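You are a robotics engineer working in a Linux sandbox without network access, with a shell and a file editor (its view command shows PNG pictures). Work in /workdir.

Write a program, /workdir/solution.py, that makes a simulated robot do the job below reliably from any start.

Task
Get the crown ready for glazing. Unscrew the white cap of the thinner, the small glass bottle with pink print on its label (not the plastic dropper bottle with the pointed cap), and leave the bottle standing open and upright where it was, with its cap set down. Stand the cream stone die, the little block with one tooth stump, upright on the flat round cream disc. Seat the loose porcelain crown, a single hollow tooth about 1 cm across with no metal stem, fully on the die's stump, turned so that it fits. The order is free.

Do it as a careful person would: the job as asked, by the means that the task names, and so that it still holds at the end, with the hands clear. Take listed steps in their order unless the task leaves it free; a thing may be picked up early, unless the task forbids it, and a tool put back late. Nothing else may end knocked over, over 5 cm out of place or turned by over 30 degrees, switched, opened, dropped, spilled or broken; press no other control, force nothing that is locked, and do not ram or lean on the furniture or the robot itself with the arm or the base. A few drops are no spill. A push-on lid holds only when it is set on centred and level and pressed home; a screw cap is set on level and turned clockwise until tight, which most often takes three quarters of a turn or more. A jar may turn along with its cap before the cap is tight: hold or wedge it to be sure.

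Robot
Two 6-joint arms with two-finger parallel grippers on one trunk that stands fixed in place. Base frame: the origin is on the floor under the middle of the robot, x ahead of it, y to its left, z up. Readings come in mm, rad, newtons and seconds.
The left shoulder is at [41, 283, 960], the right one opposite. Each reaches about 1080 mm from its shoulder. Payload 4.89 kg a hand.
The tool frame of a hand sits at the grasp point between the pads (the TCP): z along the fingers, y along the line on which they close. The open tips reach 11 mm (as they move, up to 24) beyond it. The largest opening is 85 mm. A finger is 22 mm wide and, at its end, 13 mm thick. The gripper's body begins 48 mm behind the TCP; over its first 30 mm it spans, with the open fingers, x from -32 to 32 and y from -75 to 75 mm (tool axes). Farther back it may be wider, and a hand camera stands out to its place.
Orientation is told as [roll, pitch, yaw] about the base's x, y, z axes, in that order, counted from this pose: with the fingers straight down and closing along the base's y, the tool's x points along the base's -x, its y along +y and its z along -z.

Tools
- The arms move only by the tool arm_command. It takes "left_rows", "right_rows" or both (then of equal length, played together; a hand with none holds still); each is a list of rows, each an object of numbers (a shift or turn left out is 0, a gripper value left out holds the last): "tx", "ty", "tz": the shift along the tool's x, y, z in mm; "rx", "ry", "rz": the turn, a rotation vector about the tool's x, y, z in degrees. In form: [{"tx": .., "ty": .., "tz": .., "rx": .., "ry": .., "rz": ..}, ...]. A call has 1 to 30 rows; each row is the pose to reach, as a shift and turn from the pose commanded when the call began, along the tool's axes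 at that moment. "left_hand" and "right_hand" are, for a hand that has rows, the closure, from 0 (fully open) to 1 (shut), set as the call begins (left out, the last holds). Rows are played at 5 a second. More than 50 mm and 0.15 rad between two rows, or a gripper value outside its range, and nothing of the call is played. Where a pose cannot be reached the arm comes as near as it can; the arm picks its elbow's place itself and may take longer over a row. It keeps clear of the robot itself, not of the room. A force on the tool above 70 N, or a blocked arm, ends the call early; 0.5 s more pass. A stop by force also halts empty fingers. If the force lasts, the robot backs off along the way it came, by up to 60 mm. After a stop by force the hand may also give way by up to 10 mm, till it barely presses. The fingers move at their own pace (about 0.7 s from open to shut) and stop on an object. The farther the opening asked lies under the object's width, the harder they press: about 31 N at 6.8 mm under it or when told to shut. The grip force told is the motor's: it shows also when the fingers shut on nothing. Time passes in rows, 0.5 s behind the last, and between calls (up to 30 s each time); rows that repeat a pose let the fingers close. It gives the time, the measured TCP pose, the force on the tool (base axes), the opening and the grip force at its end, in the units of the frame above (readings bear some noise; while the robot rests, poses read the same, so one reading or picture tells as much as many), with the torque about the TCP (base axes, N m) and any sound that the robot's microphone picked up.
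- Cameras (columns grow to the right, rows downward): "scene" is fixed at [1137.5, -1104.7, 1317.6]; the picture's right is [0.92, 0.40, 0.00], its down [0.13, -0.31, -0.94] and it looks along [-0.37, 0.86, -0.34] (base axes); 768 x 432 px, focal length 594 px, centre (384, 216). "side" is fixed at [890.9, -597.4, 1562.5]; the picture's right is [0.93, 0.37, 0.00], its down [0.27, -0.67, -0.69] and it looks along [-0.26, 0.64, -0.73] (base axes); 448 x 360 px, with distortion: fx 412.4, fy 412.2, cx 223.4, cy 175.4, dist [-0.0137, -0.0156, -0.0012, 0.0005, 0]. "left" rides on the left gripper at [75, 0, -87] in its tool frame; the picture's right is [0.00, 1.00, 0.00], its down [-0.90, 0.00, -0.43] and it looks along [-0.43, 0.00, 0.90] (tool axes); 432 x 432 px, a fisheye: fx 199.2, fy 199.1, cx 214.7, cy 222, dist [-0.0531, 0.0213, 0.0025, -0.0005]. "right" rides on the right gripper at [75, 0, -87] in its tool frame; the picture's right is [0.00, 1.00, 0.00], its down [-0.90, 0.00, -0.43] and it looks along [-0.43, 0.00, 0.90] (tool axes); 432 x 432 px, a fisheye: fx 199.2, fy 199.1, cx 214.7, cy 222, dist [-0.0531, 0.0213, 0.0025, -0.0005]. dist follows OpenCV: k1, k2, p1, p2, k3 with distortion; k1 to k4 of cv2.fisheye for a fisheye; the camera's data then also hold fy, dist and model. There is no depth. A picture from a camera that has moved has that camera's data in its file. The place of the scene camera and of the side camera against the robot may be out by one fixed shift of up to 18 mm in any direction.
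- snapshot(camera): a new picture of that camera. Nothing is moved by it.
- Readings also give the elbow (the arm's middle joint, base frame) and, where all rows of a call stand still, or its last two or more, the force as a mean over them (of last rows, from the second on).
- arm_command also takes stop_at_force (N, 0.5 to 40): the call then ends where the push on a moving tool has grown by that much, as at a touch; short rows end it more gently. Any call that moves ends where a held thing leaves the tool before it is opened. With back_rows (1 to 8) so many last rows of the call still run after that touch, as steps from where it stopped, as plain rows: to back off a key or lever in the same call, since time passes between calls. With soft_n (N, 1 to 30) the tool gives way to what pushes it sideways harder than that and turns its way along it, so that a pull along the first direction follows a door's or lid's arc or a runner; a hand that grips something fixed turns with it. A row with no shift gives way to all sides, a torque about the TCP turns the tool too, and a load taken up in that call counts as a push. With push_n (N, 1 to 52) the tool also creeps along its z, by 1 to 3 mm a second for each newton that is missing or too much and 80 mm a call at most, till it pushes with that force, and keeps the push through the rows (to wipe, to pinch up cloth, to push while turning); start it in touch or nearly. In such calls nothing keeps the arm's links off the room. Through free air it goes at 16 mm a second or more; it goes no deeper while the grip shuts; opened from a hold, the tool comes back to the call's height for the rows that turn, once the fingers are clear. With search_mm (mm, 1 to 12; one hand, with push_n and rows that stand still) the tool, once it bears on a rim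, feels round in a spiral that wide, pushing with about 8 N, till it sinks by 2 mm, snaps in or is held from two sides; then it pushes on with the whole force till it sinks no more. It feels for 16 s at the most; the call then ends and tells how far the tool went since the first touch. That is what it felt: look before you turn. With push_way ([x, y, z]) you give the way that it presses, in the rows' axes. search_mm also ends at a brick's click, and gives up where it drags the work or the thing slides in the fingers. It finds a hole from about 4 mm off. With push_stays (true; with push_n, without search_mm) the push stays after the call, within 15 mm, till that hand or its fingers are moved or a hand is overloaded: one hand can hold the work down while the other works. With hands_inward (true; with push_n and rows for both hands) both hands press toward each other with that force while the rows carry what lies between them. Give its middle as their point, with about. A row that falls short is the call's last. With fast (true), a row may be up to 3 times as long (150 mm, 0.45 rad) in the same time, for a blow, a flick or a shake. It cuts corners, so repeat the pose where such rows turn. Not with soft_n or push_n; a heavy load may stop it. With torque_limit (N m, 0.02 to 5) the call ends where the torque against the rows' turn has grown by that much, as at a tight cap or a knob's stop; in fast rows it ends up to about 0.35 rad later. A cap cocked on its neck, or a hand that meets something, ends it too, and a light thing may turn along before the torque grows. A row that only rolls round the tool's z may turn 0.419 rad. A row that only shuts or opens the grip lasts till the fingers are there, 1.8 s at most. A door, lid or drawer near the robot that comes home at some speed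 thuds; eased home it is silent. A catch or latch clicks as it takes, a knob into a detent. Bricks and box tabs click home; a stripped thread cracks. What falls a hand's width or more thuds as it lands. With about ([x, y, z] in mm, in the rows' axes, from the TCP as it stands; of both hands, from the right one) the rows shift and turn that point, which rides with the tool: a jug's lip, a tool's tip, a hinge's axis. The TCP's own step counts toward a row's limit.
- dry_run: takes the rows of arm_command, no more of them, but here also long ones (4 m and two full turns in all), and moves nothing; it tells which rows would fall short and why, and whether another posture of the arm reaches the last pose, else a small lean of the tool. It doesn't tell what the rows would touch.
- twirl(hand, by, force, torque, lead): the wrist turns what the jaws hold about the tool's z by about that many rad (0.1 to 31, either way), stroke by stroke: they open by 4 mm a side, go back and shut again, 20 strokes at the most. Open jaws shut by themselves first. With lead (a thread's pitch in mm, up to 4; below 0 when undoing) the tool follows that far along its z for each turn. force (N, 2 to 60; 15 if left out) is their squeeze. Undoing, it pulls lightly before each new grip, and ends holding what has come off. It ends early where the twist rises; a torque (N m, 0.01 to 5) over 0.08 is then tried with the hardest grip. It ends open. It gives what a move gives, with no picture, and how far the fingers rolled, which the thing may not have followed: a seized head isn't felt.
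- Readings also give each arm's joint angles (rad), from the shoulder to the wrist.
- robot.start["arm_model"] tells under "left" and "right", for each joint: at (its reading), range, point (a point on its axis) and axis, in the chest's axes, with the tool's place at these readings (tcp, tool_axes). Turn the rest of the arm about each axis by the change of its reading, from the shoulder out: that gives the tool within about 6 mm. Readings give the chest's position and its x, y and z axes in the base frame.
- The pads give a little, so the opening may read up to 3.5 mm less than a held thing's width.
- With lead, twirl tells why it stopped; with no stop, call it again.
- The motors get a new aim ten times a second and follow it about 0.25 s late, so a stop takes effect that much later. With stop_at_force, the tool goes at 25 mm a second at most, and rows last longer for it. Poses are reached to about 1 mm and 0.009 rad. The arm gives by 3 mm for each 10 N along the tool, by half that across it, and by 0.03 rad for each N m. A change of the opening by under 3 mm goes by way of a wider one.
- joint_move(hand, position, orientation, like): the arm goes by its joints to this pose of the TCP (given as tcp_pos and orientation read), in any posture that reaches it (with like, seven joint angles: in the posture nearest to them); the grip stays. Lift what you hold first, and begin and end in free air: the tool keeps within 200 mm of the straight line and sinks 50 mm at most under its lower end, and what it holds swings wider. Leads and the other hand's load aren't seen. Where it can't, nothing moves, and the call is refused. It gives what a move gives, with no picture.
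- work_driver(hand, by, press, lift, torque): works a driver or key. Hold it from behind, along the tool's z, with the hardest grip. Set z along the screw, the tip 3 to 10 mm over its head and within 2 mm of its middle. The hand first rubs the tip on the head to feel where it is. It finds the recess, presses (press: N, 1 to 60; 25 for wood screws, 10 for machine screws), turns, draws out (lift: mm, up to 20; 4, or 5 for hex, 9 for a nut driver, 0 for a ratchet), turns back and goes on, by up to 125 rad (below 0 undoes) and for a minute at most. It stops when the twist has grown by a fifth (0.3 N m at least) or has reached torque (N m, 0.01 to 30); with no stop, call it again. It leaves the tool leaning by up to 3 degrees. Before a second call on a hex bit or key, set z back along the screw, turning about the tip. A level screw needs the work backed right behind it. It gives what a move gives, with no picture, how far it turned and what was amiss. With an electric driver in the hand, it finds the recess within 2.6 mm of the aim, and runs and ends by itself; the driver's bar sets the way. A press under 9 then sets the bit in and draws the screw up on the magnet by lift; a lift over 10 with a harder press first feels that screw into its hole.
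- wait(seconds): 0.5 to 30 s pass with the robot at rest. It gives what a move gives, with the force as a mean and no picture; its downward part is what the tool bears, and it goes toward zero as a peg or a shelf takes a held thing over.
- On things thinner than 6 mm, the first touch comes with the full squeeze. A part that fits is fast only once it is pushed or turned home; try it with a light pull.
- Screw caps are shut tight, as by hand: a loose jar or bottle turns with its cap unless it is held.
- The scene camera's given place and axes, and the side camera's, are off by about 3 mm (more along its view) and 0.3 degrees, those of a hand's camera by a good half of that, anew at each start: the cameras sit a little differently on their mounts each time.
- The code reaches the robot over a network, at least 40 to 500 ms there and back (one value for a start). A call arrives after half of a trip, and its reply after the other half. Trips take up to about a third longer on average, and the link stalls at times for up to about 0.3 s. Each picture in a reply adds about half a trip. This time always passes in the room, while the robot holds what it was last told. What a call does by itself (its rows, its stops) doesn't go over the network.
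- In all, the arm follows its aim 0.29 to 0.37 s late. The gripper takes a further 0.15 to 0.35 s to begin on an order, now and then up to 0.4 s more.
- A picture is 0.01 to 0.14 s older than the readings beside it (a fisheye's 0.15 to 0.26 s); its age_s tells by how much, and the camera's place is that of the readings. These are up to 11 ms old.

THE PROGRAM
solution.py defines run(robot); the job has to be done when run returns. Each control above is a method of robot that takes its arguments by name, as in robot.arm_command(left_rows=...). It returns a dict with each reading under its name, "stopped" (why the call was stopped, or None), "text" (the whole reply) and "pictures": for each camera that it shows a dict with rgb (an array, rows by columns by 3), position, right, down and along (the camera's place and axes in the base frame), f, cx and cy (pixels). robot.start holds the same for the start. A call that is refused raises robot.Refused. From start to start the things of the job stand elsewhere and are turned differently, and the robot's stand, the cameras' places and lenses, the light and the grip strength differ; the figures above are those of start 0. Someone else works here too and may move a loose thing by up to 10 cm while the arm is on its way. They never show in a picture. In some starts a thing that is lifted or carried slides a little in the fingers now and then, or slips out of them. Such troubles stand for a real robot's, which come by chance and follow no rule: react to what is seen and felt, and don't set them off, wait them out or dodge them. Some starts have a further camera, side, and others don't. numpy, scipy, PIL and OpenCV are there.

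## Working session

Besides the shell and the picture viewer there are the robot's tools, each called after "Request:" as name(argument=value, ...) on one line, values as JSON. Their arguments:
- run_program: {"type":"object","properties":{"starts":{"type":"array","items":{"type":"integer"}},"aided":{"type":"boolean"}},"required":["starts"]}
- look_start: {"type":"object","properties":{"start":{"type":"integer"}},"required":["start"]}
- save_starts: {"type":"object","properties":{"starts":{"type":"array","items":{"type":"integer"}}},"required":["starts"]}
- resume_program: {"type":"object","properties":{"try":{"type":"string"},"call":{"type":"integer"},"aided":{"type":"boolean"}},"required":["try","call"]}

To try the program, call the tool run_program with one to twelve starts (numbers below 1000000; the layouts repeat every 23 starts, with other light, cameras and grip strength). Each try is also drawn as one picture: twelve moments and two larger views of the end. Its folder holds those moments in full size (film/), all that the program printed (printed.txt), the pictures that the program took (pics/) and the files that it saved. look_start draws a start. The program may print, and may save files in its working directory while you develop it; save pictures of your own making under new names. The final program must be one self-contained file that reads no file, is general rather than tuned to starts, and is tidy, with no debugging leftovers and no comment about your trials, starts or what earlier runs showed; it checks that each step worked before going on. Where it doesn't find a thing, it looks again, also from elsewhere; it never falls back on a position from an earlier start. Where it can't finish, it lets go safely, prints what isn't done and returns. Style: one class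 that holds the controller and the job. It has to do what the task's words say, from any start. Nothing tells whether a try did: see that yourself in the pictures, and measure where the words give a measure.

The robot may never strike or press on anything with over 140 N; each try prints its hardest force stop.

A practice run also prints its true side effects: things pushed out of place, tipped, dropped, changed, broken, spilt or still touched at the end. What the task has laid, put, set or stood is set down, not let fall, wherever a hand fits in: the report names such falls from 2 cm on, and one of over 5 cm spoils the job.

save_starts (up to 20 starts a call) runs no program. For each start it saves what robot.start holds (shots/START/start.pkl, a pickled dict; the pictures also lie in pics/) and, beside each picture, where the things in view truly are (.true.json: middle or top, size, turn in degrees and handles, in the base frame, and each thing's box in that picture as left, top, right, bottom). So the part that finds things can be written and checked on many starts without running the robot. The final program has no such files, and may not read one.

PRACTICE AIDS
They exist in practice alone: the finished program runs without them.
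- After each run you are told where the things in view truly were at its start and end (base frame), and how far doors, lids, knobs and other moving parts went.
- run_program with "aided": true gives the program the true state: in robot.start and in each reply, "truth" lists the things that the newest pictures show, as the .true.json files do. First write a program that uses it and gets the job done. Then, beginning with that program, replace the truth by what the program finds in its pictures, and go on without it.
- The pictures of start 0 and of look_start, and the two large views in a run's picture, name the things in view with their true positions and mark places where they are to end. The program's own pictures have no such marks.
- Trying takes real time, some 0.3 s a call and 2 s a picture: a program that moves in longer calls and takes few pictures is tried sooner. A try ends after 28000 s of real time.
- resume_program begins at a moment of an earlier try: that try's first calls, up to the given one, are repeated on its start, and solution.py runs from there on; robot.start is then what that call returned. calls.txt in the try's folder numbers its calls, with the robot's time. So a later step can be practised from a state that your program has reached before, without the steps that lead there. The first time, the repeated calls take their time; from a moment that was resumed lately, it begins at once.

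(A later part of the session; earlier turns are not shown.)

```bash
cd /workdir && wc -l job.py dev.py fake.py off1.py && sed -n 1,420p job.py
```

```text
  876 job.py
   30 dev.py
   77 fake.py
   32 off1.py
 1015 total
"""Get the crown ready for glazing: seat it on the die, stand the die on the disc, open the thinner.

Lengths are in mm and angles in degrees. A hand's pose is [x, y, z, yaw, tilt]: the fingers point
down, leaning by tilt toward yaw, and close across that direction. A thing's place is [x, y, yaw].
"""
import itertools

import cv2
import numpy as np
from scipy.spatial.transform import Rotation

SHOULDERS = {"left": np.array([60.0, 420.0]), "right": np.array([60.0, -420.0])}
CAMERA = np.array([75.0, 0.0, -87.0])
LEFT_REST = np.array([330.0, 380.0, 1000.0, 0.0, 0.0])
WRIST_BACK = 242.0      # from the TCP to the middle of the wrist
WRIST_REACH = 897.0     # from the shoulder to the wrist, seen from above
TIP = 24.0              # from the TCP to the tips of nearly shut fingers
NARROW = 28.0           # the right hand's usual opening
CRUISE = 63.0           # the TCP's height over the bench: clears low things and stays under the lamp

DIE_OUTLINE = np.array([
    (-20.8, -16), (-10, -15.7), (-5, -16.3), (1, -17.7), (8, -18.2), (16.5, -19), (16.5, -16), (18.5, -15),
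    (18.5, -10), (19.5, -4.5), (16.7, -1), (16, 4.5), (14.5, 9), (12.8, 13), (10, 13.3), (7, 17), (2.5, 18.3),
    (-2, 16.3), (-6, 16), (-10, 15), (-13, 15.5), (-13.5, 13), (-17, 9.5), (-18, 5.5), (-21.5, 2.5), (-22, -1),
    (-21, -5.5), (-21.5, -8), (-20, -11)])
STUMP = np.array([-9.0, 3.7])           # in the die's own axes; the crown fits when both have one yaw
STUMP_FOOT = 18.0
SEATED_TOP = 28.0       # the top of the seated crown over the die's foot
CROWN_GRIP = 1.5        # the finger tips' height over the crown's lower rim
CAP_PITCH = 4.0
DIE_GRIPS = [(np.array([1.5, 0.3]), -7, 35.5), (np.array([-1.3, -4.0]), 90, 41.5)]    # middle, turn, width
FISSURES = np.array([90, 0, 180, -60, -120])

# radius and height bound a thing; layers are (height, scale) of its rim; level is the height it is
# measured at; blob is (height, a radius it fills, a radius it does not fill) in a view from above.
SHAPES = {
    "crown": dict(radius=5.0, height=10.0, level=7.0, blob=(6, 2, 8), layers=[(0, 0.72), (3, 0.9), (6.5, 1), (9, 0.75)]),
    "die": dict(radius=25.0, height=25.0, level=12.0, blob=(12, 10, 26), layers=[(0, 0.93), (12, 1)]),
    "disc": dict(radius=28.0, height=8.0, level=8.0, blob=(8, 22, 34), layers=[(0, 1), (8, 1)]),
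    "bottle": dict(radius=12.5, height=67.0, level=50.0, blob=(66, 6, 16),
                   layers=[(3, 1), (10, 1), (17, 1), (24, 1), (31, 1), (38, 1), (44, 1), (66.5, 0.76)]),
    "open bottle": dict(radius=12.5, height=64.0, level=50.0,
                        layers=[(3, 1), (10, 1), (17, 1), (24, 1), (31, 1), (38, 1), (44, 1), (63.5, 0.55)]),
    "cap": dict(radius=9.5, height=14.0, level=14.0, layers=[(0, 1), (14, 1)]),
}


class Job:
    def __init__(self, robot):
        self.robot = robot
        self.state = dict(robot.start)
        self.at = {hand: np.r_[self.state[hand + "_tcp_pos"], 0.0, 0.0] for hand in SHOULDERS}
        self.aim = {hand: self.measured(hand) for hand in SHOULDERS}
        self.inland = self.edge = self.top = 0.0    # the bench: yaw and distance of its front edge, height
        self.things = {}
        self.foot = dict.fromkeys(SHAPES, 0.0)
        self.crown_leads = []
        self.clutter = np.zeros((0, 4))
        self.held = None
        self.left_way = []
        self.done = set()
        self.surveys = 0
        self.mount_rows = [np.c_[np.diag(1 / np.array([1.5, 1.5, 2.0, 0.003, 0.003, 0.003])), np.zeros(6)]]
        self.mount = np.zeros(6)

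    # ------------------------------------------------------------------ geometry

    @staticmethod
    def heading(yaw):
        return np.stack([np.cos(np.radians(yaw)), np.sin(np.radians(yaw))], axis=-1)

    @staticmethod
    def bearing(offset):
        return np.degrees(np.arctan2(offset[1], offset[0]))

    @staticmethod
    def wrap(angle):
        return (angle + 180) % 360 - 180

    def turned(self, points, yaw):
        return points @ self.heading(np.array([yaw, yaw + 90]))

    @staticmethod
    def axes(pose):
        return Rotation.from_euler("ZY", [pose[3], -pose[4]], degrees=True).as_matrix() * [-1, 1, -1]

    def pose(self, place, height, yaw, tilt, beyond=TIP):
        """The pose that puts the point `beyond` the TCP at this place and height over the bench."""
        pose = np.r_[place[:2], self.top + height, yaw, tilt]
        pose[:3] -= beyond * self.axes(pose)[:, 2]
        return pose

    @staticmethod
    def raised(pose, by):
        return pose + [0, 0, by, 0, 0]

    def spot(self, along, inland):
        """A point given along the bench's front edge and inland from it."""
        return (np.multiply.outer(along, self.heading(self.inland - 90))
                + np.multiply.outer(self.edge + inland, self.heading(self.inland)))

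    def along(self, place):
        return place[:2] @ self.heading(self.inland - 90)

    def depth(self, place):
        return place[:2] @ self.heading(self.inland) - self.edge

    # ------------------------------------------------------------------ planning

    def body(self, pose, opening):
        """The hand as balls: centres and radii."""
        tip, half = np.interp(opening, [20, 43, 85], [TIP, 22, 11]), opening / 2
        side = [(x, half + 6.5, tip - back, 7) for x in (-5, 5) for back in (7, 18, 29)]
        side += [(0, half + 15, tip - 44, 13), (0, half / 2 + 36, -38, 15), (0, 54, -58, 21), (0, 48, -85, 24)]
        balls = np.array(side + [(x, -y, z, r) for x, y, z, r in side] + [
            (0, 0, -80, 36), (80, 0, -99, 19), (50, 0, -110, 18), (-43, 0, -106, 24), (0, 0, -140, 48), (0, 0, -200, 48)])
        return pose[:3] + balls[:, :3] @ self.axes(pose).T, balls[:, 3]

    def reaches(self, hand, pose):
        offset = (pose[:3] - WRIST_BACK * self.axes(pose)[:, 2])[:2] - SHOULDERS[hand]
        return np.linalg.norm(offset) < WRIST_REACH and abs(pose[3] - self.bearing(offset) + 10) < 162

    def room(self, hand, poses, opening=None, apart_from=()):
        """The least gap, up to 12 mm, between the hand with its load and what stands on the bench."""
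        opening = self.state[hand + "_grip_width"] if opening is None else opening
        centres, radii = map(np.concatenate, zip(*(self.body(pose, opening) for pose in poses)))
        if hand == "right" and self.held:
            ring = self.heading(np.arange(0, 360, 45)) * (SHAPES[self.held]["radius"] - 3)
            load = [pose[:3] + TIP * self.axes(pose)[:, 2] + np.r_[point, -3] for pose in poses for point in ring]
            centres, radii = np.r_[centres, load], np.r_[radii, np.full(len(load), 3)]
        known = [(*place[:2], SHAPES[kind]["radius"], self.foot[kind] + self.standing(kind))
                 for kind, place in self.things.items() if kind != self.held and kind not in apart_from]
        gaps = [12.0]
        for posts, floor in ((np.reshape(known, (-1, 4)), -np.inf), (self.clutter, 2.5)):
            posts = posts[((posts[:, :2] > centres[:, :2].min(0) - 90) & (posts[:, :2] < centres[:, :2].max(0) + 90)).all(1)]
            for centre, radius in zip(centres, radii):
                aside = np.linalg.norm(posts[:, :2] - centre[:2], axis=1) - posts[:, 2]
                gap = np.hypot(aside.clip(0), (centre[2] - self.top - posts[:, 3]).clip(0)).min(initial=99) - radius
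                gaps.append(max(gap, floor + gap / 100))
        return min(gaps)

    def stays_low(self, pose):
        """Whether the wrist keeps under the lamp; it may rise only at the bench's edge and by the bottle."""
        wrist = pose[:3] - WRIST_BACK * self.axes(pose)[:, 2]
        by_bottle = any(np.linalg.norm(wrist[:2] - place[:2]) < 150 for kind, place in self.things.items() if "bottle" in kind)
        return wrist[2] < self.top + CRUISE + WRIST_BACK + 4 or self.depth(wrist) < 45 or by_bottle

    @staticmethod
    def spread(corners, step=40.0):
        """Rows through the corners, slowing at the start and the end of each leg."""
        poses = []
        for a, b in zip(corners, corners[1:]):
            size = max(np.linalg.norm((b - a)[:3]) / step, np.linalg.norm((b - a)[3:]) / 7.5)
            share = np.linspace(0, 1, int(size * 1.25) + 2)[1:]
            poses += list(a + np.outer(share - np.sin(2 * np.pi * share) / (8 * np.pi), b - a))
        return poses

    def routes(self, start, goal):
        """Ways from start to goal: straight across if that is free, else round by the bench's edge."""
        def lifted(pose, least):
            return np.r_[pose[:2], max(pose[2], least), pose[3:]]

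        def gate(pose, like, shift):
            return np.r_[self.spot(self.along(pose) + shift, -30), like[2:]]

        for least in (min(start[2], goal[2]), self.top + CRUISE, self.top + 110):
            first, last = lifted(start, least), lifted(goal, least)
            yield [first, last, goal]
            yield [first, np.r_[first[:2], last[2:]], last, goal]
            yield [first, np.r_[last[:2], first[2:]], last, goal]
        first, last = lifted(start, self.top + CRUISE), lifted(goal, self.top + CRUISE)
        for out, back in itertools.product((0, -130, 130), repeat=2):
            yield [first, gate(first, first, out), gate(last, last, back), last, goal]

    # ------------------------------------------------------------------ motion

    def call(self, name, **arguments):
        reply = getattr(self.robot, name)(**arguments)
        self.state.update(reply)
        return reply

    def measured(self, hand):
        turn = Rotation.from_euler("xyz", self.state[hand + "_orientation"]).as_matrix() * [-1, 1, -1]
        return np.array(self.state[hand + "_tcp_pos"], float), turn

    def rows(self, origin, poses):
        place, turn = origin
        steps = [np.r_[(pose[:3] - place) @ turn, Rotation.from_matrix(turn.T @ self.axes(pose)).as_rotvec(degrees=True)]
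                 for pose in poses]
        return [dict(zip(("tx", "ty", "tz", "rx", "ry", "rz"), step.tolist())) for step in steps]

    def play(self, hand, poses, in_touch=False, **options):
        """Play the poses; False if the arm stopped or fell short. In touch, rows count from the last aim."""
        for first in range(0, len(poses), 30):
            part = poses[first:first + 30]
            origin = self.aim[hand] if in_touch or first else self.measured(hand)
            reply = self.call("arm_command", **{hand + "_rows": self.rows(origin, part)}, **options)
            place, turn = self.measured(hand)
            self.at[hand], self.aim[hand] = part[-1], (part[-1][:3], self.axes(part[-1]))
            if (reply["stopped"] or np.linalg.norm(place - part[-1][:3]) > 12
                    or Rotation.from_matrix(turn.T @ self.axes(part[-1])).magnitude() > 0.06):
                near = min(part, key=lambda pose: np.linalg.norm(pose[:3] - place))[3]
                yaw = near + self.wrap(self.bearing([turn[1, 1], -turn[0, 1]]) - near)
                self.at[hand] = np.r_[place, yaw, self.bearing([-turn[2, 2], turn[2, 0]])]
                self.aim[hand] = place, turn
                return False
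        return True

    def move(self, hand, *corners, step=40.0, **options):
        if not self.play(hand, self.spread([self.at[hand], *corners], step), **options):
            raise RuntimeError(f"the {hand} arm was stopped on its way ({self.state['stopped']})")

    def feel(self, hand, goal, force=3.0, step=1.5):
        """Creep toward the goal; True if something was met."""
        count = int(np.linalg.norm((goal - self.at[hand])[:3]) / step) + 1
        return not self.play(hand, list(np.linspace(self.at[hand], goal, count + 1)[1:]), stop_at_force=force)

    def travel(self, hand, goal):
        """Take the hand to the goal by the freest way that the arm can follow."""
        ways = []
        for corners in self.routes(self.at[hand], goal):
            corners = [b for a, b in zip([self.at[hand]] + corners, corners) if np.abs(b - a).max() > 0.01]
            if not corners:
                return
            poses = self.spread([self.at[hand], *corners], 20)
            if all(self.stays_low(pose) for pose in poses):
                ways.append((self.room(hand, poses), corners, poses))
        wanted = min(self.room(hand, [self.at[hand]]), self.room(hand, [goal]), 8.0) - 0.5
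        for room, corners, poses in sorted(ways, key=lambda way: -min(way[0], wanted))[:6]:
            rows = self.rows(self.measured(hand), poses[::-(len(poses) // 30 + 1)][::-1])
            if room > min(wanted, 2) and "every row is in reach" in self.robot.dry_run(**{hand + "_rows": rows})["text"]:
                return self.move(hand, *corners)
        raise RuntimeError(f"there is no free way for the {hand} hand")

    def settle(self, hand):
        for _ in range(5):
            before = self.measured(hand)[0]
            self.call("wait", seconds=0.5)
            if np.linalg.norm(self.measured(hand)[0] - before) < 0.25:
                break

    def align(self, hand, goal, beyond=TIP):
        """Correct the pose until the point `beyond` the TCP is where it should be."""
        for _ in range(5):
            self.settle(hand)
            place, turn = self.measured(hand)
            if np.linalg.norm((place + beyond * turn[:, 2] - goal[:3] - beyond * self.axes(goal)[:, 2])[:2]) < 0.2:
                break
            self.play(hand, [goal, goal])

    def grip(self, hand, opening):
        self.call("arm_command", **{hand + "_rows": [{}] * 3, hand + "_hand": 1 - opening / 85})
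        return self.state[hand + "_grip_width"]

    # ------------------------------------------------------------------ pictures

    def look(self, hand="right"):
        self.settle(hand)
        picture = dict(self.call("snapshot", camera=hand)["pictures"][hand])
        picture["frame"] = np.array([picture["right"], picture["down"], picture["along"]])
        picture["light"] = picture["rgb"][..., 1:].mean(axis=2).astype(np.float32)
        free = cv2.circle(np.zeros(picture["light"].shape, np.uint8), (216, 216), 205, 1, -1)
        for centre, radius in zip(*self.body(self.at[hand], self.state[hand + "_grip_width"])):
            offset = centre - picture["position"]
            if offset @ picture["along"] > 30:
                size = picture["f"] * (radius + 2) / np.linalg.norm(offset)
                cv2.circle(free, self.pixels(picture, centre).astype(int).tolist(), int(size), 0, -1)
        picture["free"] = free
        return picture

    @staticmethod
    def pixels(picture, points):
        local = (points - picture["position"]) @ picture["frame"].T
        aside = np.linalg.norm(local[..., :2], axis=-1, keepdims=True) + 1e-9
        angle = np.arctan2(aside, local[..., 2:])
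        flat = local[..., :2] / aside * angle * np.polyval([*picture["dist"][::-1], 1], angle ** 2)
        return (flat * [picture["f"], picture["fy"]] + [picture["cx"], picture["cy"]]).astype(np.float32)

    @staticmethod
    def rays(picture, pixels):
        flat = (pixels - [picture["cx"], picture["cy"]]) / [picture["f"], picture["fy"]]
        angle = bent = np.linalg.norm(flat, axis=-1, keepdims=True) + 1e-9
        for _ in range(8):
            angle = bent / np.polyval([*picture["dist"][::-1], 1], angle ** 2)
        local = np.concatenate([flat * np.sin(angle) / bent, np.cos(angle)], axis=-1)
        return local @ np.array([picture["right"], picture["down"], picture["along"]])

    def from_above(self, picture, grid, height, layer="light"):
        """The picture laid on a level grid of places, and where on it the view is free."""
        points = np.dstack([grid, np.full(grid.shape[:2], self.top + height)])
        pixels, offset = self.pixels(picture, points), points - picture["position"]
        steep = np.linalg.norm(offset[..., :2], axis=-1) < -1.7 * offset[..., 2]
        return (cv2.remap(picture[layer], pixels, None, cv2.INTER_CUBIC).clip(0),
                cv2.remap(picture["free"], pixels, None, cv2.INTER_NEAREST) * steep)

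    @staticmethod
    def wood(rgb):
        return cv2.inRange(cv2.cvtColor(cv2.GaussianBlur(rgb, (3, 3), 0), cv2.COLOR_RGB2HSV), (5, 110, 60), (19, 255, 255))

    def find_edge(self, pictures):
        """Fit the line, and roughly the height, of the bench's wooden front edge to two pictures."""
        borders = []
        for picture in pictures:
            wood = self.wood(picture["rgb"])
            soft = cv2.GaussianBlur(wood.astype(np.float32), (0, 0), 1.5)
            rim = wood > cv2.erode(wood, None)
            inward = np.stack([cv2.Sobel(soft, -1, 1, 0)[rim], cv2.Sobel(soft, -1, 0, 1)[rim]], axis=1)
            inward /= np.linalg.norm(inward, axis=1, keepdims=True) + 1e-6
            pixels = np.argwhere(rim)[:, ::-1]
            rays = np.array([self.rays(picture, pixels + shift) for shift in (0, inward[:, ::-1] * [-1, 1], -inward)])
            rays = rays[:, rays[0, :, 2] < -0.5]
            here, onward, outward = rays[..., :2] / -rays[..., 2:]
            normal = (onward - here)[:, ::-1] * [-1, 1]
            normal *= np.sign(((outward - here) * normal).sum(axis=1, keepdims=True))
            borders.append((picture["position"], here, normal / (np.linalg.norm(normal, axis=1, keepdims=True) + 1e-12)))
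        best, bins = (0, 0, 0, 0), np.arange(150, 800, 3.0)
        for yaw in range(-90, 91):
            inland = self.heading(yaw)
            slopes = [(eye, here[normal @ inland > 0.9] @ inland) for eye, here, normal in borders]
            if min(len(slope) for _, slope in slopes) < 30:
                continue
            for top in range(650, 900, 5):
                votes = np.prod([np.convolve(np.histogram(eye[:2] @ inland + slope * (eye[2] - top), bins)[0], [1, 1, 1], "same")
                                 for eye, slope in slopes], axis=0)
                best = max(best, (votes.max(), yaw, bins[votes.argmax()] + 1.5, top))
        _, self.inland, self.edge, self.top = best
        return best[0] > 2000

    def rim(self, kind):
        if kind == "die":
            loop = np.r_[DIE_OUTLINE, DIE_OUTLINE[:1]]
            run = np.r_[0, np.linalg.norm(np.diff(loop, axis=0), axis=1).cumsum()]
            return np.stack([np.interp(np.linspace(0, run[-1], 72, endpoint=False), run, side) for side in loop.T], axis=1)
        ring = self.heading(np.arange(0, 360, 10))
        power = 3 if kind == "crown" else 2
        return SHAPES[kind]["radius"] * ring / np.linalg.norm(ring, power, axis=1, keepdims=True)

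    def marks(self, kind, place, eye):
        """Where a thing's outline and grooves show from the eye: points round its middle, normals, groove flags."""
        shape, floor = SHAPES[kind], self.top + self.foot[kind]
        offset = eye[:2] - place[:2]

        def shown(points, height):
            return offset + (points - offset) * (eye[2] - floor - shape["level"]) / (eye[2] - floor - height)

        rim = self.turned(self.rim(kind), place[2] if kind in ("die", "crown") else self.bearing(offset))
        normals = (np.roll(rim, -1, axis=0) - np.roll(rim, 1, axis=0))[:, ::-1] * [1, -1]
        normals /= np.linalg.norm(normals, axis=1, keepdims=True)
        points = np.array([shown(rim * scale, height) for height, scale in shape["layers"]])
        outward = (points * normals).sum(axis=-1)
        outermost = outward > outward.max(axis=0) - (0.3 if "bottle" in kind else 1e-6)
        points, normals = points[outermost], np.broadcast_to(normals, points.shape)[outermost]
        edges = len(points)
        if kind == "crown":
            yaws, radii = np.repeat(FISSURES, 5) + place[2], np.tile(np.linspace(1.4, 3.6, 5), 5)
            points = np.r_[points, shown(self.heading(yaws) * radii[:, None], 8.3)]
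            normals = np.r_[normals, self.heading(yaws + 90)]
        return points, normals, np.arange(len(points)) >= edges

    def match(self, picture, kind, guess, reach, sweep=180):
        """Fit a thing's shape to one picture near the guess. Gives its place, a score from 0 to 1,
        and by how much that beats every other way of turning it."""
        eye, level = picture["position"], self.foot[kind] + SHAPES[kind]["level"]
        cell = 0.6 * np.linalg.norm(eye - np.r_[guess[:2], self.top + level]) / picture["f"]
        yaws = guess[2] + (np.arange(-sweep, sweep + 1, 6.0) if kind in ("die", "crown") else np.zeros(1))
        models = [self.marks(kind, np.r_[guess[:2], yaw], eye) for yaw in yaws]
        span = int(reach / cell) + 1
        half = int(max(np.abs(model[0]).max() for model in models) / cell) + span + 12
        line = np.arange(-half, half + 1) * cell
        light, free = self.from_above(picture, guess[:2] + np.dstack(np.meshgrid(line, line, indexing="ij")), level)
        light = np.log(light + 15)
        light = (cv2.GaussianBlur(light, (0, 0), 0.8) - cv2.GaussianBlur(light, (0, 0), 8)) * free

        def strength(inner, middle, outer, groove):
            return np.where(groove, 2 * (inner + outer - 2 * middle), np.maximum(inner - outer, 0.7 * (outer - inner)))

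        windows = np.lib.stride_tricks.sliding_window_view(light, (2 * span + 1,) * 2)
        scores = np.array([
            np.tanh(strength(*(windows[tuple(np.round(points / cell + out * normals).astype(int).T + half - span)]
                               for out in (-2.5, 0, 2.5)), groove[:, None, None]) / 0.3).mean(axis=0)
            for points, normals, groove in models])
        turn, row, column = np.unravel_index(scores.argmax(), scores.shape)
        place, swell = np.r_[guess[:2] + (np.array([row, column]) - span) * cell, yaws[turn]], 0.0
        steps = np.arange(-5, 5.1, 0.5)
        for _ in range(4):
            points, normals, groove = self.marks(kind, place, eye)
            centres = (points + place[:2] - guess[:2] + normals * swell * ~groove[:, None]) / cell + half
            probes = [centres[:, None] + normals[:, None] * (steps + side * (1.5 + groove[:, None]))[..., None] for side in (-1, 0, 1)]
            profile = strength(*(cv2.remap(light, probe[..., ::-1].astype(np.float32), None, cv2.INTER_LINEAR)
                                 for probe in probes), groove[:, None]).clip(1e-6)
            best = (profile * np.exp(-steps ** 2 / 18)).argmax(axis=1)
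            peak = profile[np.arange(len(best)), best]
            crest = (profile - 0.6 * peak[:, None]).clip(0) * (np.abs(steps - steps[best, None]) <= 3)
            miss = crest @ steps / crest.sum(axis=1)
            weight = np.tanh(peak / 0.2) / np.hypot(1, miss / 1.2)
            slopes = np.c_[normals, np.radians(points[:, 0] * normals[:, 1] - points[:, 1] * normals[:, 0]), ~groove]
            change = np.linalg.lstsq(np.r_[slopes * weight[:, None], np.diag([0.01, 0.01, 0.01, 0.7])],
                                     np.r_[miss * cell * weight, 0, 0, 0, -0.7 * swell], rcond=None)[0]
            place, swell = place + change[:3], swell + change[3]
        rivals = scores[np.abs(self.wrap(yaws - yaws[turn])) > 30]
        return place, scores.max(), scores.max() - rivals.max(initial=0)

    def lever(self, picture, kind, place):
        """How a measured place shifts with each of the six errors of the camera's mount."""
        ray = np.r_[place[:2], self.top + self.foot[kind] + SHAPES[kind]["level"]] - picture["position"]
        moves = np.r_[picture["frame"], np.cross(picture["frame"], ray)].T
        return moves[:2] - np.outer(ray[:2] / ray[2], moves[2])

    def combine(self, kind, sightings, noise):
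        """Merge the sightings of one thing, and learn the camera's mount from how they differ.
        Gives None if they do not agree."""
        places = np.array([place for _, place in sightings])
        table = np.array([np.c_[self.lever(picture, kind, place), -place[:2]] for picture, place in sightings])
        rows = self.mount_rows + [(table - table.mean(axis=0)).reshape(-1, 7) / noise]
        stack = np.concatenate(rows)
        mount = np.linalg.lstsq(stack[:, :6], stack[:, 6], rcond=None)[0]
        points = places[:, :2] + table[..., :6] @ mount
        turns = self.wrap(places[:, 2] - places[0, 2]) * (kind in ("die", "crown"))
        if np.linalg.norm(points - points.mean(axis=0), axis=1).max() > 4 * noise or np.ptp(turns) > 14:
            return None
```

```bash
cd /workdir && sed -n 420,1100p job.py
```

```text
            return None
        self.mount_rows, self.mount = rows, mount
        return np.r_[points.mean(axis=0), self.wrap(places[0, 2] + turns.mean())]

    @staticmethod
    def kernel(radius, hole=-1.0):
        line = np.arange(-int(radius), int(radius) + 1)
        distance = np.hypot(line, line[:, None])
        return ((distance <= radius) & (distance > hole)).astype(np.uint8)

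    def blobs(self, pictures, kind, count):
        """Places where several pictures show something bright of this thing's size, best first."""
        height, inner, outer = SHAPES[kind]["blob"]
        cell = 1.0 if kind == "crown" else 2.0
        stations = [self.along(picture["position"]) for picture in pictures]
        grid = self.spot(*np.meshgrid(np.arange(min(stations) - 150, max(stations) + 150, cell), np.arange(-50, 330, cell)))
        total, views = 0, 0.5
        for picture in pictures:
            light, free = self.from_above(picture, grid, self.foot[kind] + height)
            light = cv2.GaussianBlur(np.log(light + 15), (0, 0), 1)
            rise = light - cv2.morphologyEx(light, cv2.MORPH_OPEN, self.kernel(outer / cell))
            score = cv2.erode(rise, self.kernel(inner / cell))
            if kind == "crown":     # it is cream and lies alone; a shade tab has a stem beside it
                rgb = self.from_above(picture, grid, height, "rgb")[0] + 15.0
                cream = cv2.GaussianBlur(np.log(rgb[..., 0] / rgb[..., 2]), (0, 0), 2.5)
                score += 2.5 * (cream - cv2.blur(cream, (31, 31))).clip(-0.2, 0.1) - 1.3 * cv2.dilate(rise, self.kernel(21, 12))
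            free = cv2.erode(free.astype(np.uint8), self.kernel(outer / cell))
            total, views = total + free * cv2.dilate(np.tanh(score / 0.8), self.kernel(3 / cell)), views + free
        score, found = cv2.GaussianBlur(total / views, (0, 0), 1.5), []
        for _ in range(count):
            best = grid.reshape(-1, 2)[score.argmax()]
            found.append(np.r_[best, 0.0])
            score[np.linalg.norm(grid - best, axis=-1) < 1.5 * outer] = -1
        return found

    def pinkness(self, picture, place):
        """The share of pink in what the picture shows of a bottle's label at this place."""
        across = self.heading(self.bearing(place[:2] - picture["position"][:2]) + 90)
        points = np.array([[np.r_[place[:2] + side * across, self.top + height] for side in range(-9, 10, 2)]
                           for height in range(10, 52, 2)])
        red, green, blue = cv2.remap(picture["rgb"], self.pixels(picture, points), None, cv2.INTER_LINEAR).T + 5.0
        tint = np.log(red / green) - np.percentile(np.log(red / green), 20)
        return np.mean((tint > 0.15) & (blue > 0.85 * green))

    def recognise(self, pictures, kind):
        """The place of the blob that fits the thing's shape best, or None."""
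        best_score, best = 0.68, None
        for guess in self.blobs(pictures, kind, 8):
            near = sorted(pictures, key=lambda picture: np.linalg.norm(picture["position"][:2] - guess[:2]))[:4]
            fits = sorted(((picture, *self.match(picture, kind, guess, 9)) for picture in near), key=lambda fit: -fit[2])[:2]
            places = [place[:2] + self.lever(picture, kind, place) @ self.mount for picture, place, _, _ in fits]
            score = (fits[0][2] + fits[1][2]) / 2
            pink = kind != "bottle" or max(self.pinkness(picture, place) for picture, place, _, _ in fits) > 0.04
            if score > best_score and pink and np.linalg.norm(places[0] - places[1]) < 10:
                best_score, best = score, np.r_[np.mean(places, axis=0), max(fits, key=lambda fit: fit[3])[1][2]]
        return best

    def map_clutter(self, pictures):
        """Bound the height of all else: a point is empty if some picture shows bare bench through it."""
        grid = self.spot(*np.meshgrid(np.arange(-100, 1300, 10.0), np.arange(15, 450, 10.0)))
        heights = np.full(grid.shape[:2], 160.0)
        for height in (100, 70, 45, 28, 14, 3):
            for picture in pictures:
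                rgb, free = self.from_above(picture, grid, height, "rgb")
                bright, dim = rgb.max(axis=2), rgb.min(axis=2)
                limit = min(2 * np.median(bright[free > 0]), 170)
                bare = (free > 0) & (bright < limit) & (bright - dim < 0.3 * bright + 6)
                heights[bare] = np.minimum(heights[bare], height)
        for kind, place in self.things.items():
            heights[np.linalg.norm(grid - place[:2], axis=-1) < SHAPES[kind]["radius"] + 20] = 0
        self.clutter = np.dstack([grid, np.full_like(heights, 6), heights])[heights > 3]

    # ------------------------------------------------------------------ finding things

    def stations(self):
        """Poses over the bench's edge from which the right hand's camera overlooks the work, from right to left."""
        inland, height = [(30, 150), (-20, 130), (0, 190)][self.surveys % 3]
        span = [along for along in range(0, 1200, 10)
                if np.linalg.norm(self.spot(along, inland) - SHOULDERS["right"]) < 865 and self.spot(along, inland)[1] < 170]
        poses = []
        for index, along in enumerate(np.linspace(span[-1] + CAMERA[0], span[0] - CAMERA[0], 8 + self.surveys % 2)):
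            side = 1 if index < 3 else -1
            poses.append(np.r_[self.spot(along - side * CAMERA[0], inland), self.top + height, self.inland + 90 * side, 0])
        return poses

    def touch_bench(self, pictures):
        """Measure the bench's height with the finger tips, at a free stretch of its wooden edge."""
        here = self.along(self.at["right"])
        grid = self.spot(*np.meshgrid(here + np.arange(-40, 341, 4.0), [-13.0]))
        wood = np.max([self.from_above(dict(picture, wood=self.wood(picture["rgb"])), grid, 0, "wood")[0][0] > 127
                       for picture in pictures[-3:]], axis=0)
        place = grid[0, 10 + np.convolve(wood, np.ones(21), "valid").argmax()]
        self.move("right", self.pose(place, 60, self.at["right"][3], 0), right_hand=1)
        if not self.feel("right", self.pose(place, -50, self.at["right"][3], 0), step=4):
            raise RuntimeError("the bench was not felt where it was seen")
        self.top = self.state["right_tcp_pos"][2] - TIP
        self.move("right", self.raised(self.at["right"], CRUISE), right_hand=1 - NARROW / 85)

    def survey(self, kinds):
        """Overlook the bench and note where these things are."""
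        stations, pictures = self.stations(), []
        if self.surveys:
            self.travel("right", stations[0])
        for station in stations:
            self.move("right", station)
            pictures.append(self.look())
        if not self.surveys:
            self.touch_bench(pictures)
        self.surveys += 1
        for kind in kinds:
            if kind == "crown":
                self.crown_leads = self.blobs(pictures, kind, 3)
                place = self.crown_leads[0]
            else:
                place = self.recognise(pictures, kind)
            self.things.pop(kind, None)
            if place is not None:
                self.things[kind] = place
        self.map_clutter(pictures)

    def viewpoints(self, kind, place):
        """Close poses that look down on a thing from all sides: the three best spread first, then spares."""
        tips = self.foot[kind] + self.standing(kind) + (14 if self.held else 9)
        styles = {"crown": [(32, 13)], "die": [(26, 8)], "bottle": [(20, 25)]}.get(kind, []) + [(10, 8), (28, 22), (32, 35)]
        options = []
        for yaw in range(-135, 196, 15):
            for rank, (tilt, slant) in enumerate(styles):
                pose = np.r_[0, 0, 0, yaw, tilt]
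                centres, radii = self.body(pose, self.state["right_grip_width"])
                eye = self.axes(pose) @ CAMERA
                pose[2] = self.top + tips - (centres[:, 2] - radii).min()
                back = (pose[2] + eye[2] - self.top - self.foot[kind] - SHAPES[kind]["level"]) * np.tan(np.radians(slant))
                pose[:2] = place[:2] - back * self.heading(yaw) - eye[:2]
                room = self.room("right", [pose])
                if self.reaches("right", pose) and self.stays_low(pose) and room > 2.6:
                    options.append((pose, 0.2 * rank + (12 - room) / 12))
                    break
        if len(options) < 3:
            raise RuntimeError(f"the {kind} cannot be looked at closely")
        best = min(itertools.combinations(options, 3), key=lambda three: (
            np.linalg.norm(sum(self.heading(pose[3]) for pose, _ in three)) + sum(cost for _, cost in three)
            + (three[2][0][3] - three[0][0][3]) / 150))
        poses = [pose for pose, _ in best]
        if abs(poses[2][3] - self.at["right"][3]) < abs(poses[0][3] - self.at["right"][3]):
            poses.reverse()
        for _ in range(3):
            poses.append(max(options, key=lambda option: min(abs(option[0][3] - pose[3]) for pose in poses) - 40 * option[1])[0])
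        return poses

    def inspect(self, kind, guess):
        """Measure a thing from close by; None if it is not at the guess, or does not keep still."""
        sightings, misses = [], 0
        for pose in self.viewpoints(kind, guess):
            self.travel("right", pose)
            picture = self.look()
            place, score, lead = self.match(picture, kind, guess, 14)
            if score < 0.55 or lead < 0.05:
                misses += 1 if score > 0.45 else 2
                if misses >= 4:
                    break
                continue
            sightings.append((picture, place))
            for three in itertools.combinations(sightings[:-1], 2):
                found = self.combine(kind, [*three, sightings[-1]], 0.2 if kind in ("die", "crown") else 0.5)
                if found is not None:
                    return found
        return None

    def locate(self, kind):
        """Measure a thing where it was last seen; if it is not there, overlook the bench again."""
        for attempt in range(4):
            guesses = self.crown_leads if kind == "crown" and attempt > 1 else [self.things.get(kind)]
            for guess in guesses:
                place = None if guess is None else self.inspect(kind, guess)
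                if place is not None:
                    self.things[kind] = place
                    return place
            if attempt < 3:
                self.survey(self.loose())
        raise RuntimeError(f"the {kind} was not found")

    def loose(self):
        return [kind for kind in ("crown", "die", "disc", "bottle") if kind != self.held and kind not in self.done]

    def glance(self, kind, place, pose):
        """Where one look from this pose shows the thing near the place, or None."""
        self.travel("right", pose)
        picture = self.look()
        seen, score, _ = self.match(picture, kind, place, 12, sweep=12)
        return np.r_[seen[:2] + self.lever(picture, kind, seen) @ self.mount, seen[2]] if score > 0.55 else None

    def confirm(self, kind, within):
        """Check with one look that a thing has stayed where it was; measure it anew if not."""
        place = self.things[kind]
        pose = min(self.viewpoints(kind, place), key=lambda pose: abs(pose[3] - self.at["right"][3]))
        seen = self.glance(kind, place, pose)
        if seen is None or np.linalg.norm((seen - place)[:2]) > within:
            return self.locate(kind)
        return place

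    # ------------------------------------------------------------------ handling

    def tips(self, hand="right"):
        """The middle of the finger tips, with its height counted from the bench."""
        place, turn = self.measured(hand)
        return place + TIP * turn[:, 2] - [0, 0, self.top]

    def upright_poses(self, place, height, yaws, tilt, opening, apart_from):
        """The reachable poses, among these yaws, with the tips' lower corner at this height, each with its room."""
        poses = [self.pose(place, height + 11 * np.sin(np.radians(tilt)), yaw + whole, tilt)
                 for yaw in self.wrap(np.array(yaws)) for whole in (0, 360)]
        return [(pose, self.room("right", [pose, self.raised(pose, 15), self.raised(pose, 30)], opening, apart_from))
                for pose in poses if self.reaches("right", pose) and self.reaches("right", self.raised(pose, 30))]

    def pick(self, kind, pose, opening, width):
        above = self.raised(pose, self.standing(kind) + 4)
        self.travel("right", above)
        if opening != NARROW:
            self.grip("right", opening)
        self.align("right", above)
        if self.feel("right", pose, step=3):
            raise RuntimeError(f"the fingers met something on their way to the {kind}")
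        self.held = kind
        if abs(self.grip("right", 0) - width) > 0.1 * width + 1:
            self.release(opening, above)
            raise RuntimeError(f"the {kind} was not where the fingers shut")

    def standing(self, kind):
        return SEATED_TOP if kind == "die" and "crown" in self.done else SHAPES[kind]["height"]

    def release(self, opening, above):
        self.grip("right", opening)
        self.held = None
        self.move("right", above, step=15)

    def set_down(self):
        """Stand what the right hand holds on a bare stretch of bench nearby."""
        kind, (_, _, _, yaw, tilt) = self.held, self.at["right"]
        radius, options = SHAPES[kind]["radius"], []
        posts = np.r_[self.clutter[:, :3], [(*place[:2], SHAPES[other]["radius"]) for other, place in self.things.items()]]
        for along, inland in itertools.product(self.along(self.tips()) + np.arange(-120, 121, 30), range(50, 190, 30)):
            place = self.spot(along, inland)
            if (np.linalg.norm(posts[:, :2] - place, axis=1) - posts[:, 2]).min() > radius + 40:
                options += [(5 * room - np.linalg.norm(place - self.tips()[:2]) / 10 - abs(pose[3] - yaw) / 10, place, pose)
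                            for pose, room in self.upright_poses(place, 0, [yaw, self.inland], tilt, 2 * radius + 15, ())]
        if not options:
            raise RuntimeError(f"there is no free place for the {kind}")
        _, place, pose = max(options, key=lambda option: option[0])
        self.travel("right", self.raised(pose, 16))
        if not self.feel("right", self.raised(pose, -2)):
            raise RuntimeError(f"the {kind} did not meet the bench")
        self.release(max(NARROW, 2 * radius + 5), self.raised(pose, self.standing(kind) + 8))
        self.things[kind] = np.r_[place, 0.0]

    def press_crown(self, stump, force):
        """Press on the crown with the shut finger tips, and give the height of its top over the die's foot."""
        foot, here = self.foot["die"], self.at["right"]
        for tilt in (0, 10, 20, 30):
            # leaning tips meet the crown with their lower corner
            options = [option for yaw in here[3] + np.arange(-180, 180, 30) for option in self.upright_poses(
                stump + (9 if tilt else 0) * self.heading(yaw), foot + SEATED_TOP, [yaw], tilt, 0, ["die"]) if option[1] > 2.6]
            if options:
                break
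        else:
            raise RuntimeError("the crown cannot be reached")
        pose = max(options, key=lambda option: option[1] - abs(option[0][3] - here[3]) / 30)[0]
        self.travel("right", self.raised(pose, 13))
        self.grip("right", 0)
        met = self.feel("right", self.raised(pose, -7), step=1.0)
        if met and force:
            self.push(force)
        height = self.measured("right")[0][2] - pose[2] + SEATED_TOP if met else 0.0
        self.move("right", self.raised(pose, 16), step=15)
        self.grip("right", NARROW)
        return height

    def push(self, force, **options):
        down = (-self.axes(self.at["right"])[2]).tolist()
        self.call("arm_command", right_rows=[{}] * 8, push_n=force, push_way=down, **options)
        self.at["right"] = np.r_[self.measured("right")[0], self.at["right"][3:]]

    # ------------------------------------------------------------------ the job

    def prepare(self):
        if not self.find_edge([self.robot.start["pictures"][hand] for hand in SHOULDERS]):
            raise RuntimeError("the bench's edge was not found")
        self.move("left", LEFT_REST)
        self.survey(self.loose())

    def stump(self):
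        die = self.things["die"]
        return die[:2] + self.turned(STUMP, die[2])

    def seating_poses(self, turn, tilt):
        """Poses that hold the crown seated, if it was gripped at this turn from its own yaw."""
        return self.upright_poses(self.stump(), self.foot["die"] + STUMP_FOOT + CROWN_GRIP,
                                  [self.things["die"][2] + turn], tilt, 20, ["die", "crown"])

    def take_crown(self):
        """Pick the crown so that it can be seated; gives the grip's turn and where the crown is along the pads."""
        self.locate("die")
        crown = self.locate("crown")
        options = [(min(room, seat_room) - tilt / 3 - (abs(pose[3] - 25) + abs(seat[3] - 25)) / 150, pose, turn)
                   for tilt in (0, 10, 20) for turn in (0, 90, 180, 270)
                   for pose, room in self.upright_poses(crown, CROWN_GRIP, [crown[2] + turn], tilt, NARROW, ["crown"])
                   for seat, seat_room in self.seating_poses(turn, tilt) if min(room, seat_room) > 2]
        if not options:
            raise RuntimeError("the crown cannot be brought to the stump")
        _, pose, turn = max(options, key=lambda option: option[0])
        self.pick("crown", pose, NARROW, 10.0)
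        ahead = (crown[:2] - self.tips()[:2]) @ self.heading(pose[3])
        lift = self.tips()[2] - pose[2] + self.top - TIP * self.axes(pose)[2, 2]
        self.move("right", self.raised(pose, 20), step=15)
        return turn, ahead, lift

    def seat_crown(self):
        turn, ahead, lift = self.take_crown()
        self.confirm("die", 0.8)
        options = [option for option in self.seating_poses(turn, self.at["right"][4]) if option[1] > 2]
        if not options:
            raise RuntimeError("the stump cannot be reached with this grip")
        seat = options[0][0]
        seat[:3] += np.r_[-ahead * self.heading(seat[3]), lift]
        self.travel("right", self.raised(seat, 16))
        self.move("right", self.raised(seat, 11))
        self.align("right", self.raised(seat, 11))
        self.insert(seat)

    def insert(self, seat):
        self.feel("right", self.raised(seat, -3), force=4, step=0.7)
        if self.measured("right")[0][2] > seat[2] + 3:
            self.push(10, search_mm=2.5)
        if self.measured("right")[0][2] > seat[2] + 3:
            raise RuntimeError("the crown did not slide onto the stump")
        self.push(10)
        self.release(20, self.raised(seat, 22))
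        self.things.pop("crown")
        self.done.add("crown")
        if abs(self.press_crown(self.stump(), 12) - SEATED_TOP) > 0.8:
            raise RuntimeError("the crown is not fully seated")

    def stand_die(self):
        if "disc" not in self.things:
            self.locate("disc")
        die = self.confirm("die", 1.5)
        options = []
        for tilt, (middle, turn, width), flip in itertools.product((0, 10, 20, 30), DIE_GRIPS, (0, 180)):
            grasps = self.upright_poses(die[:2] + self.turned(middle, die[2]), 2.5, [die[2] + turn + flip], tilt, width + 18, ["die"])
            places = self.die_poses(self.turned(middle, -turn - flip), tilt, width + 18) if grasps else []
            options += [(min(room, max(room for _, room in places)) - tilt / 3 - abs(pose[3] - self.at["right"][3]) / 90 - width / 4,
                         pose, width, self.turned(middle, -turn - flip), turn + flip) for pose, room in grasps if places and room > 2]
        if not options:
            raise RuntimeError("the die cannot be brought to the disc")
        _, pose, width, middle, turn = max(options, key=lambda option: option[0])
        self.pick("die", pose, width + 18, width)
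        self.move("right", self.raised(pose, 20), step=15)
        disc = self.confirm("disc", 3.5)
        places = self.die_poses(middle, pose[4], width + 18)
        if not places:
            raise RuntimeError("the disc cannot be reached with this grip")
        goal = max(places, key=lambda option: option[1] - abs(option[0][3] - self.at["right"][3]) / 40)[0]
        self.travel("right", self.raised(goal, 14))
        self.align("right", self.raised(goal, 14))
        if not self.feel("right", self.raised(goal, -4)):
            raise RuntimeError("the die did not meet the disc")
        self.release(width + 18, self.raised(goal, self.standing("die") + 6))
        self.grip("right", NARROW)
        self.things["die"], self.foot["die"] = np.r_[disc[:2], self.wrap(goal[3] - turn)], SHAPES["disc"]["height"]
        self.done |= {"die", "disc"}
        if "crown" in self.done and abs(self.press_crown(self.stump(), 8) - SEATED_TOP) > 1.0:
            raise RuntimeError("the crown does not stand on the die on the disc")

    def die_poses(self, middle, tilt, opening):
        """Poses that stand the die on the disc, if it is gripped this far from its middle."""
        return [option for yaw in range(-180, 180, 20) for option in self.upright_poses(
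            self.things["disc"][:2] + self.turned(middle, yaw), SHAPES["disc"]["height"] + 2.5, [yaw], tilt, opening,
            ["die", "disc"]) if option[1] > 2]

    def bottle_grips(self, place):
        """The left hand's pose on the bottle, and the tilt and yaws of the right hand's strokes on the cap."""
        options = []
        for side, tilt in itertools.product(range(-100, -55, 10), (12, 18, 24, 30)):
            hold = self.pose(place, 18, side, 50, beyond=16)
            room = self.room("left", [hold, self.pose(place, 18, side, 50, beyond=50)], 47, ["bottle"])
            yaws = [yaw for yaw in range(side + 145, side + 216, 5) if self.reaches("right", self.pose(place, 75, yaw, tilt))]
            if len(yaws) > 4 and room > 2 and self.reaches("left", hold):
                options.append((len(yaws) + room / 2 - tilt / 4 - abs(side + 90) / 20, hold, tilt, np.array(yaws)))
        if not options:
            raise RuntimeError("the hands cannot meet at the bottle")
        return max(options, key=lambda option: option[0])[1:]

    def lookout(self, place):
        """A pose at the bench's edge from which the right hand watches this place."""
        return np.r_[self.spot(self.along(place), 25), self.top + 130, self.inland, 8]

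    def hold_bottle(self):
        place = self.locate("bottle")
        hold, tilt, yaws = self.bottle_grips(place)
        before = self.pose(place, 18, hold[3], hold[4], beyond=86)
        self.travel("right", self.lookout(place))
        self.left_way = [LEFT_REST, np.r_[450, 230, self.top + 120, -30, 30],
                         np.r_[before[:2] + [-150, 100], self.top + 95, -65, 50], before]
        self.move("left", *self.left_way[1:], left_hand=1 - 47 / 85)
        seen = self.glance("bottle", place, self.lookout(place))
        if seen is None or np.linalg.norm((seen - place)[:2]) > 3:
            raise RuntimeError("the bottle has been moved")
        self.move("left", self.pose(place, 18, hold[3], hold[4], beyond=45), step=20)
        self.align("left", self.at["left"], beyond=45)
        if self.feel("left", hold, force=4, step=5):
            raise RuntimeError("the left hand met something on its way to the bottle")
        self.align("left", hold, beyond=16)
        if abs(self.grip("left", 0) - 24.5) > 3:
            raise RuntimeError("the bottle was not where the fingers shut")
        self.play("left", [self.raised(hold, -2)] * 2)
        return place, tilt, yaws

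    def free_left(self):
        """Let go of the bottle and take the left hand back the way it came."""
        if self.left_way:
            self.grip("left", 47)
            self.move("left", self.left_way[-1], step=15)
            self.move("left", *self.left_way[-2::-1])
            self.left_way = []

    def unscrew(self, place, tilt, yaws):
        """Turn the cap stroke by stroke until a light pull lifts it off."""
        height = 55.5
        self.travel("right", self.pose(place, 76, yaws[0], tilt))
        self.align("right", self.pose(place, 76, yaws[0], tilt))
        if self.feel("right", self.pose(place, height, yaws[0], tilt), force=4, step=3):
            raise RuntimeError("the fingers met something on their way to the cap")
        rise = CAP_PITCH * np.ptp(yaws) / 360
        for _ in range(int(900 / np.ptp(yaws))):
            if abs(self.grip("right", 0) - 18.5) > 2.5:
                raise RuntimeError("the cap was not where the fingers shut")
            stroke = [self.pose(place, height + rise * (yaw - yaws[0]) / np.ptp(yaws), yaw, tilt) for yaw in yaws]
            if not self.play("right", stroke[1:] + [self.raised(stroke[-1], 2)] + [self.raised(stroke[-1], 4)] * 5, in_touch=True):
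                raise RuntimeError("a stroke on the cap was stopped")
            if self.state["right_wrist_force"][2] > -2:
                if not self.feel("right", self.raised(stroke[-1], 24), force=5, step=2):
                    self.held = "cap"
                    self.things["open bottle"] = self.things.pop("bottle")
                    self.done.add("bottle")
                    return
            self.play("right", [stroke[-1]], in_touch=True)
            self.grip("right", NARROW)
            height += 0.6 * rise
            self.play("right", [self.pose(place, height, yaw, tilt) for yaw in yaws[::-1]], in_touch=True)
        raise RuntimeError("the cap did not come off")

    def open_thinner(self):
        place, tilt, yaws = self.hold_bottle()
        self.unscrew(place, tilt, yaws)
        self.free_left()
        self.set_down()
        if self.glance("open bottle", place, self.lookout(place)) is None:
            raise RuntimeError("the bottle does not stand where it was")
```

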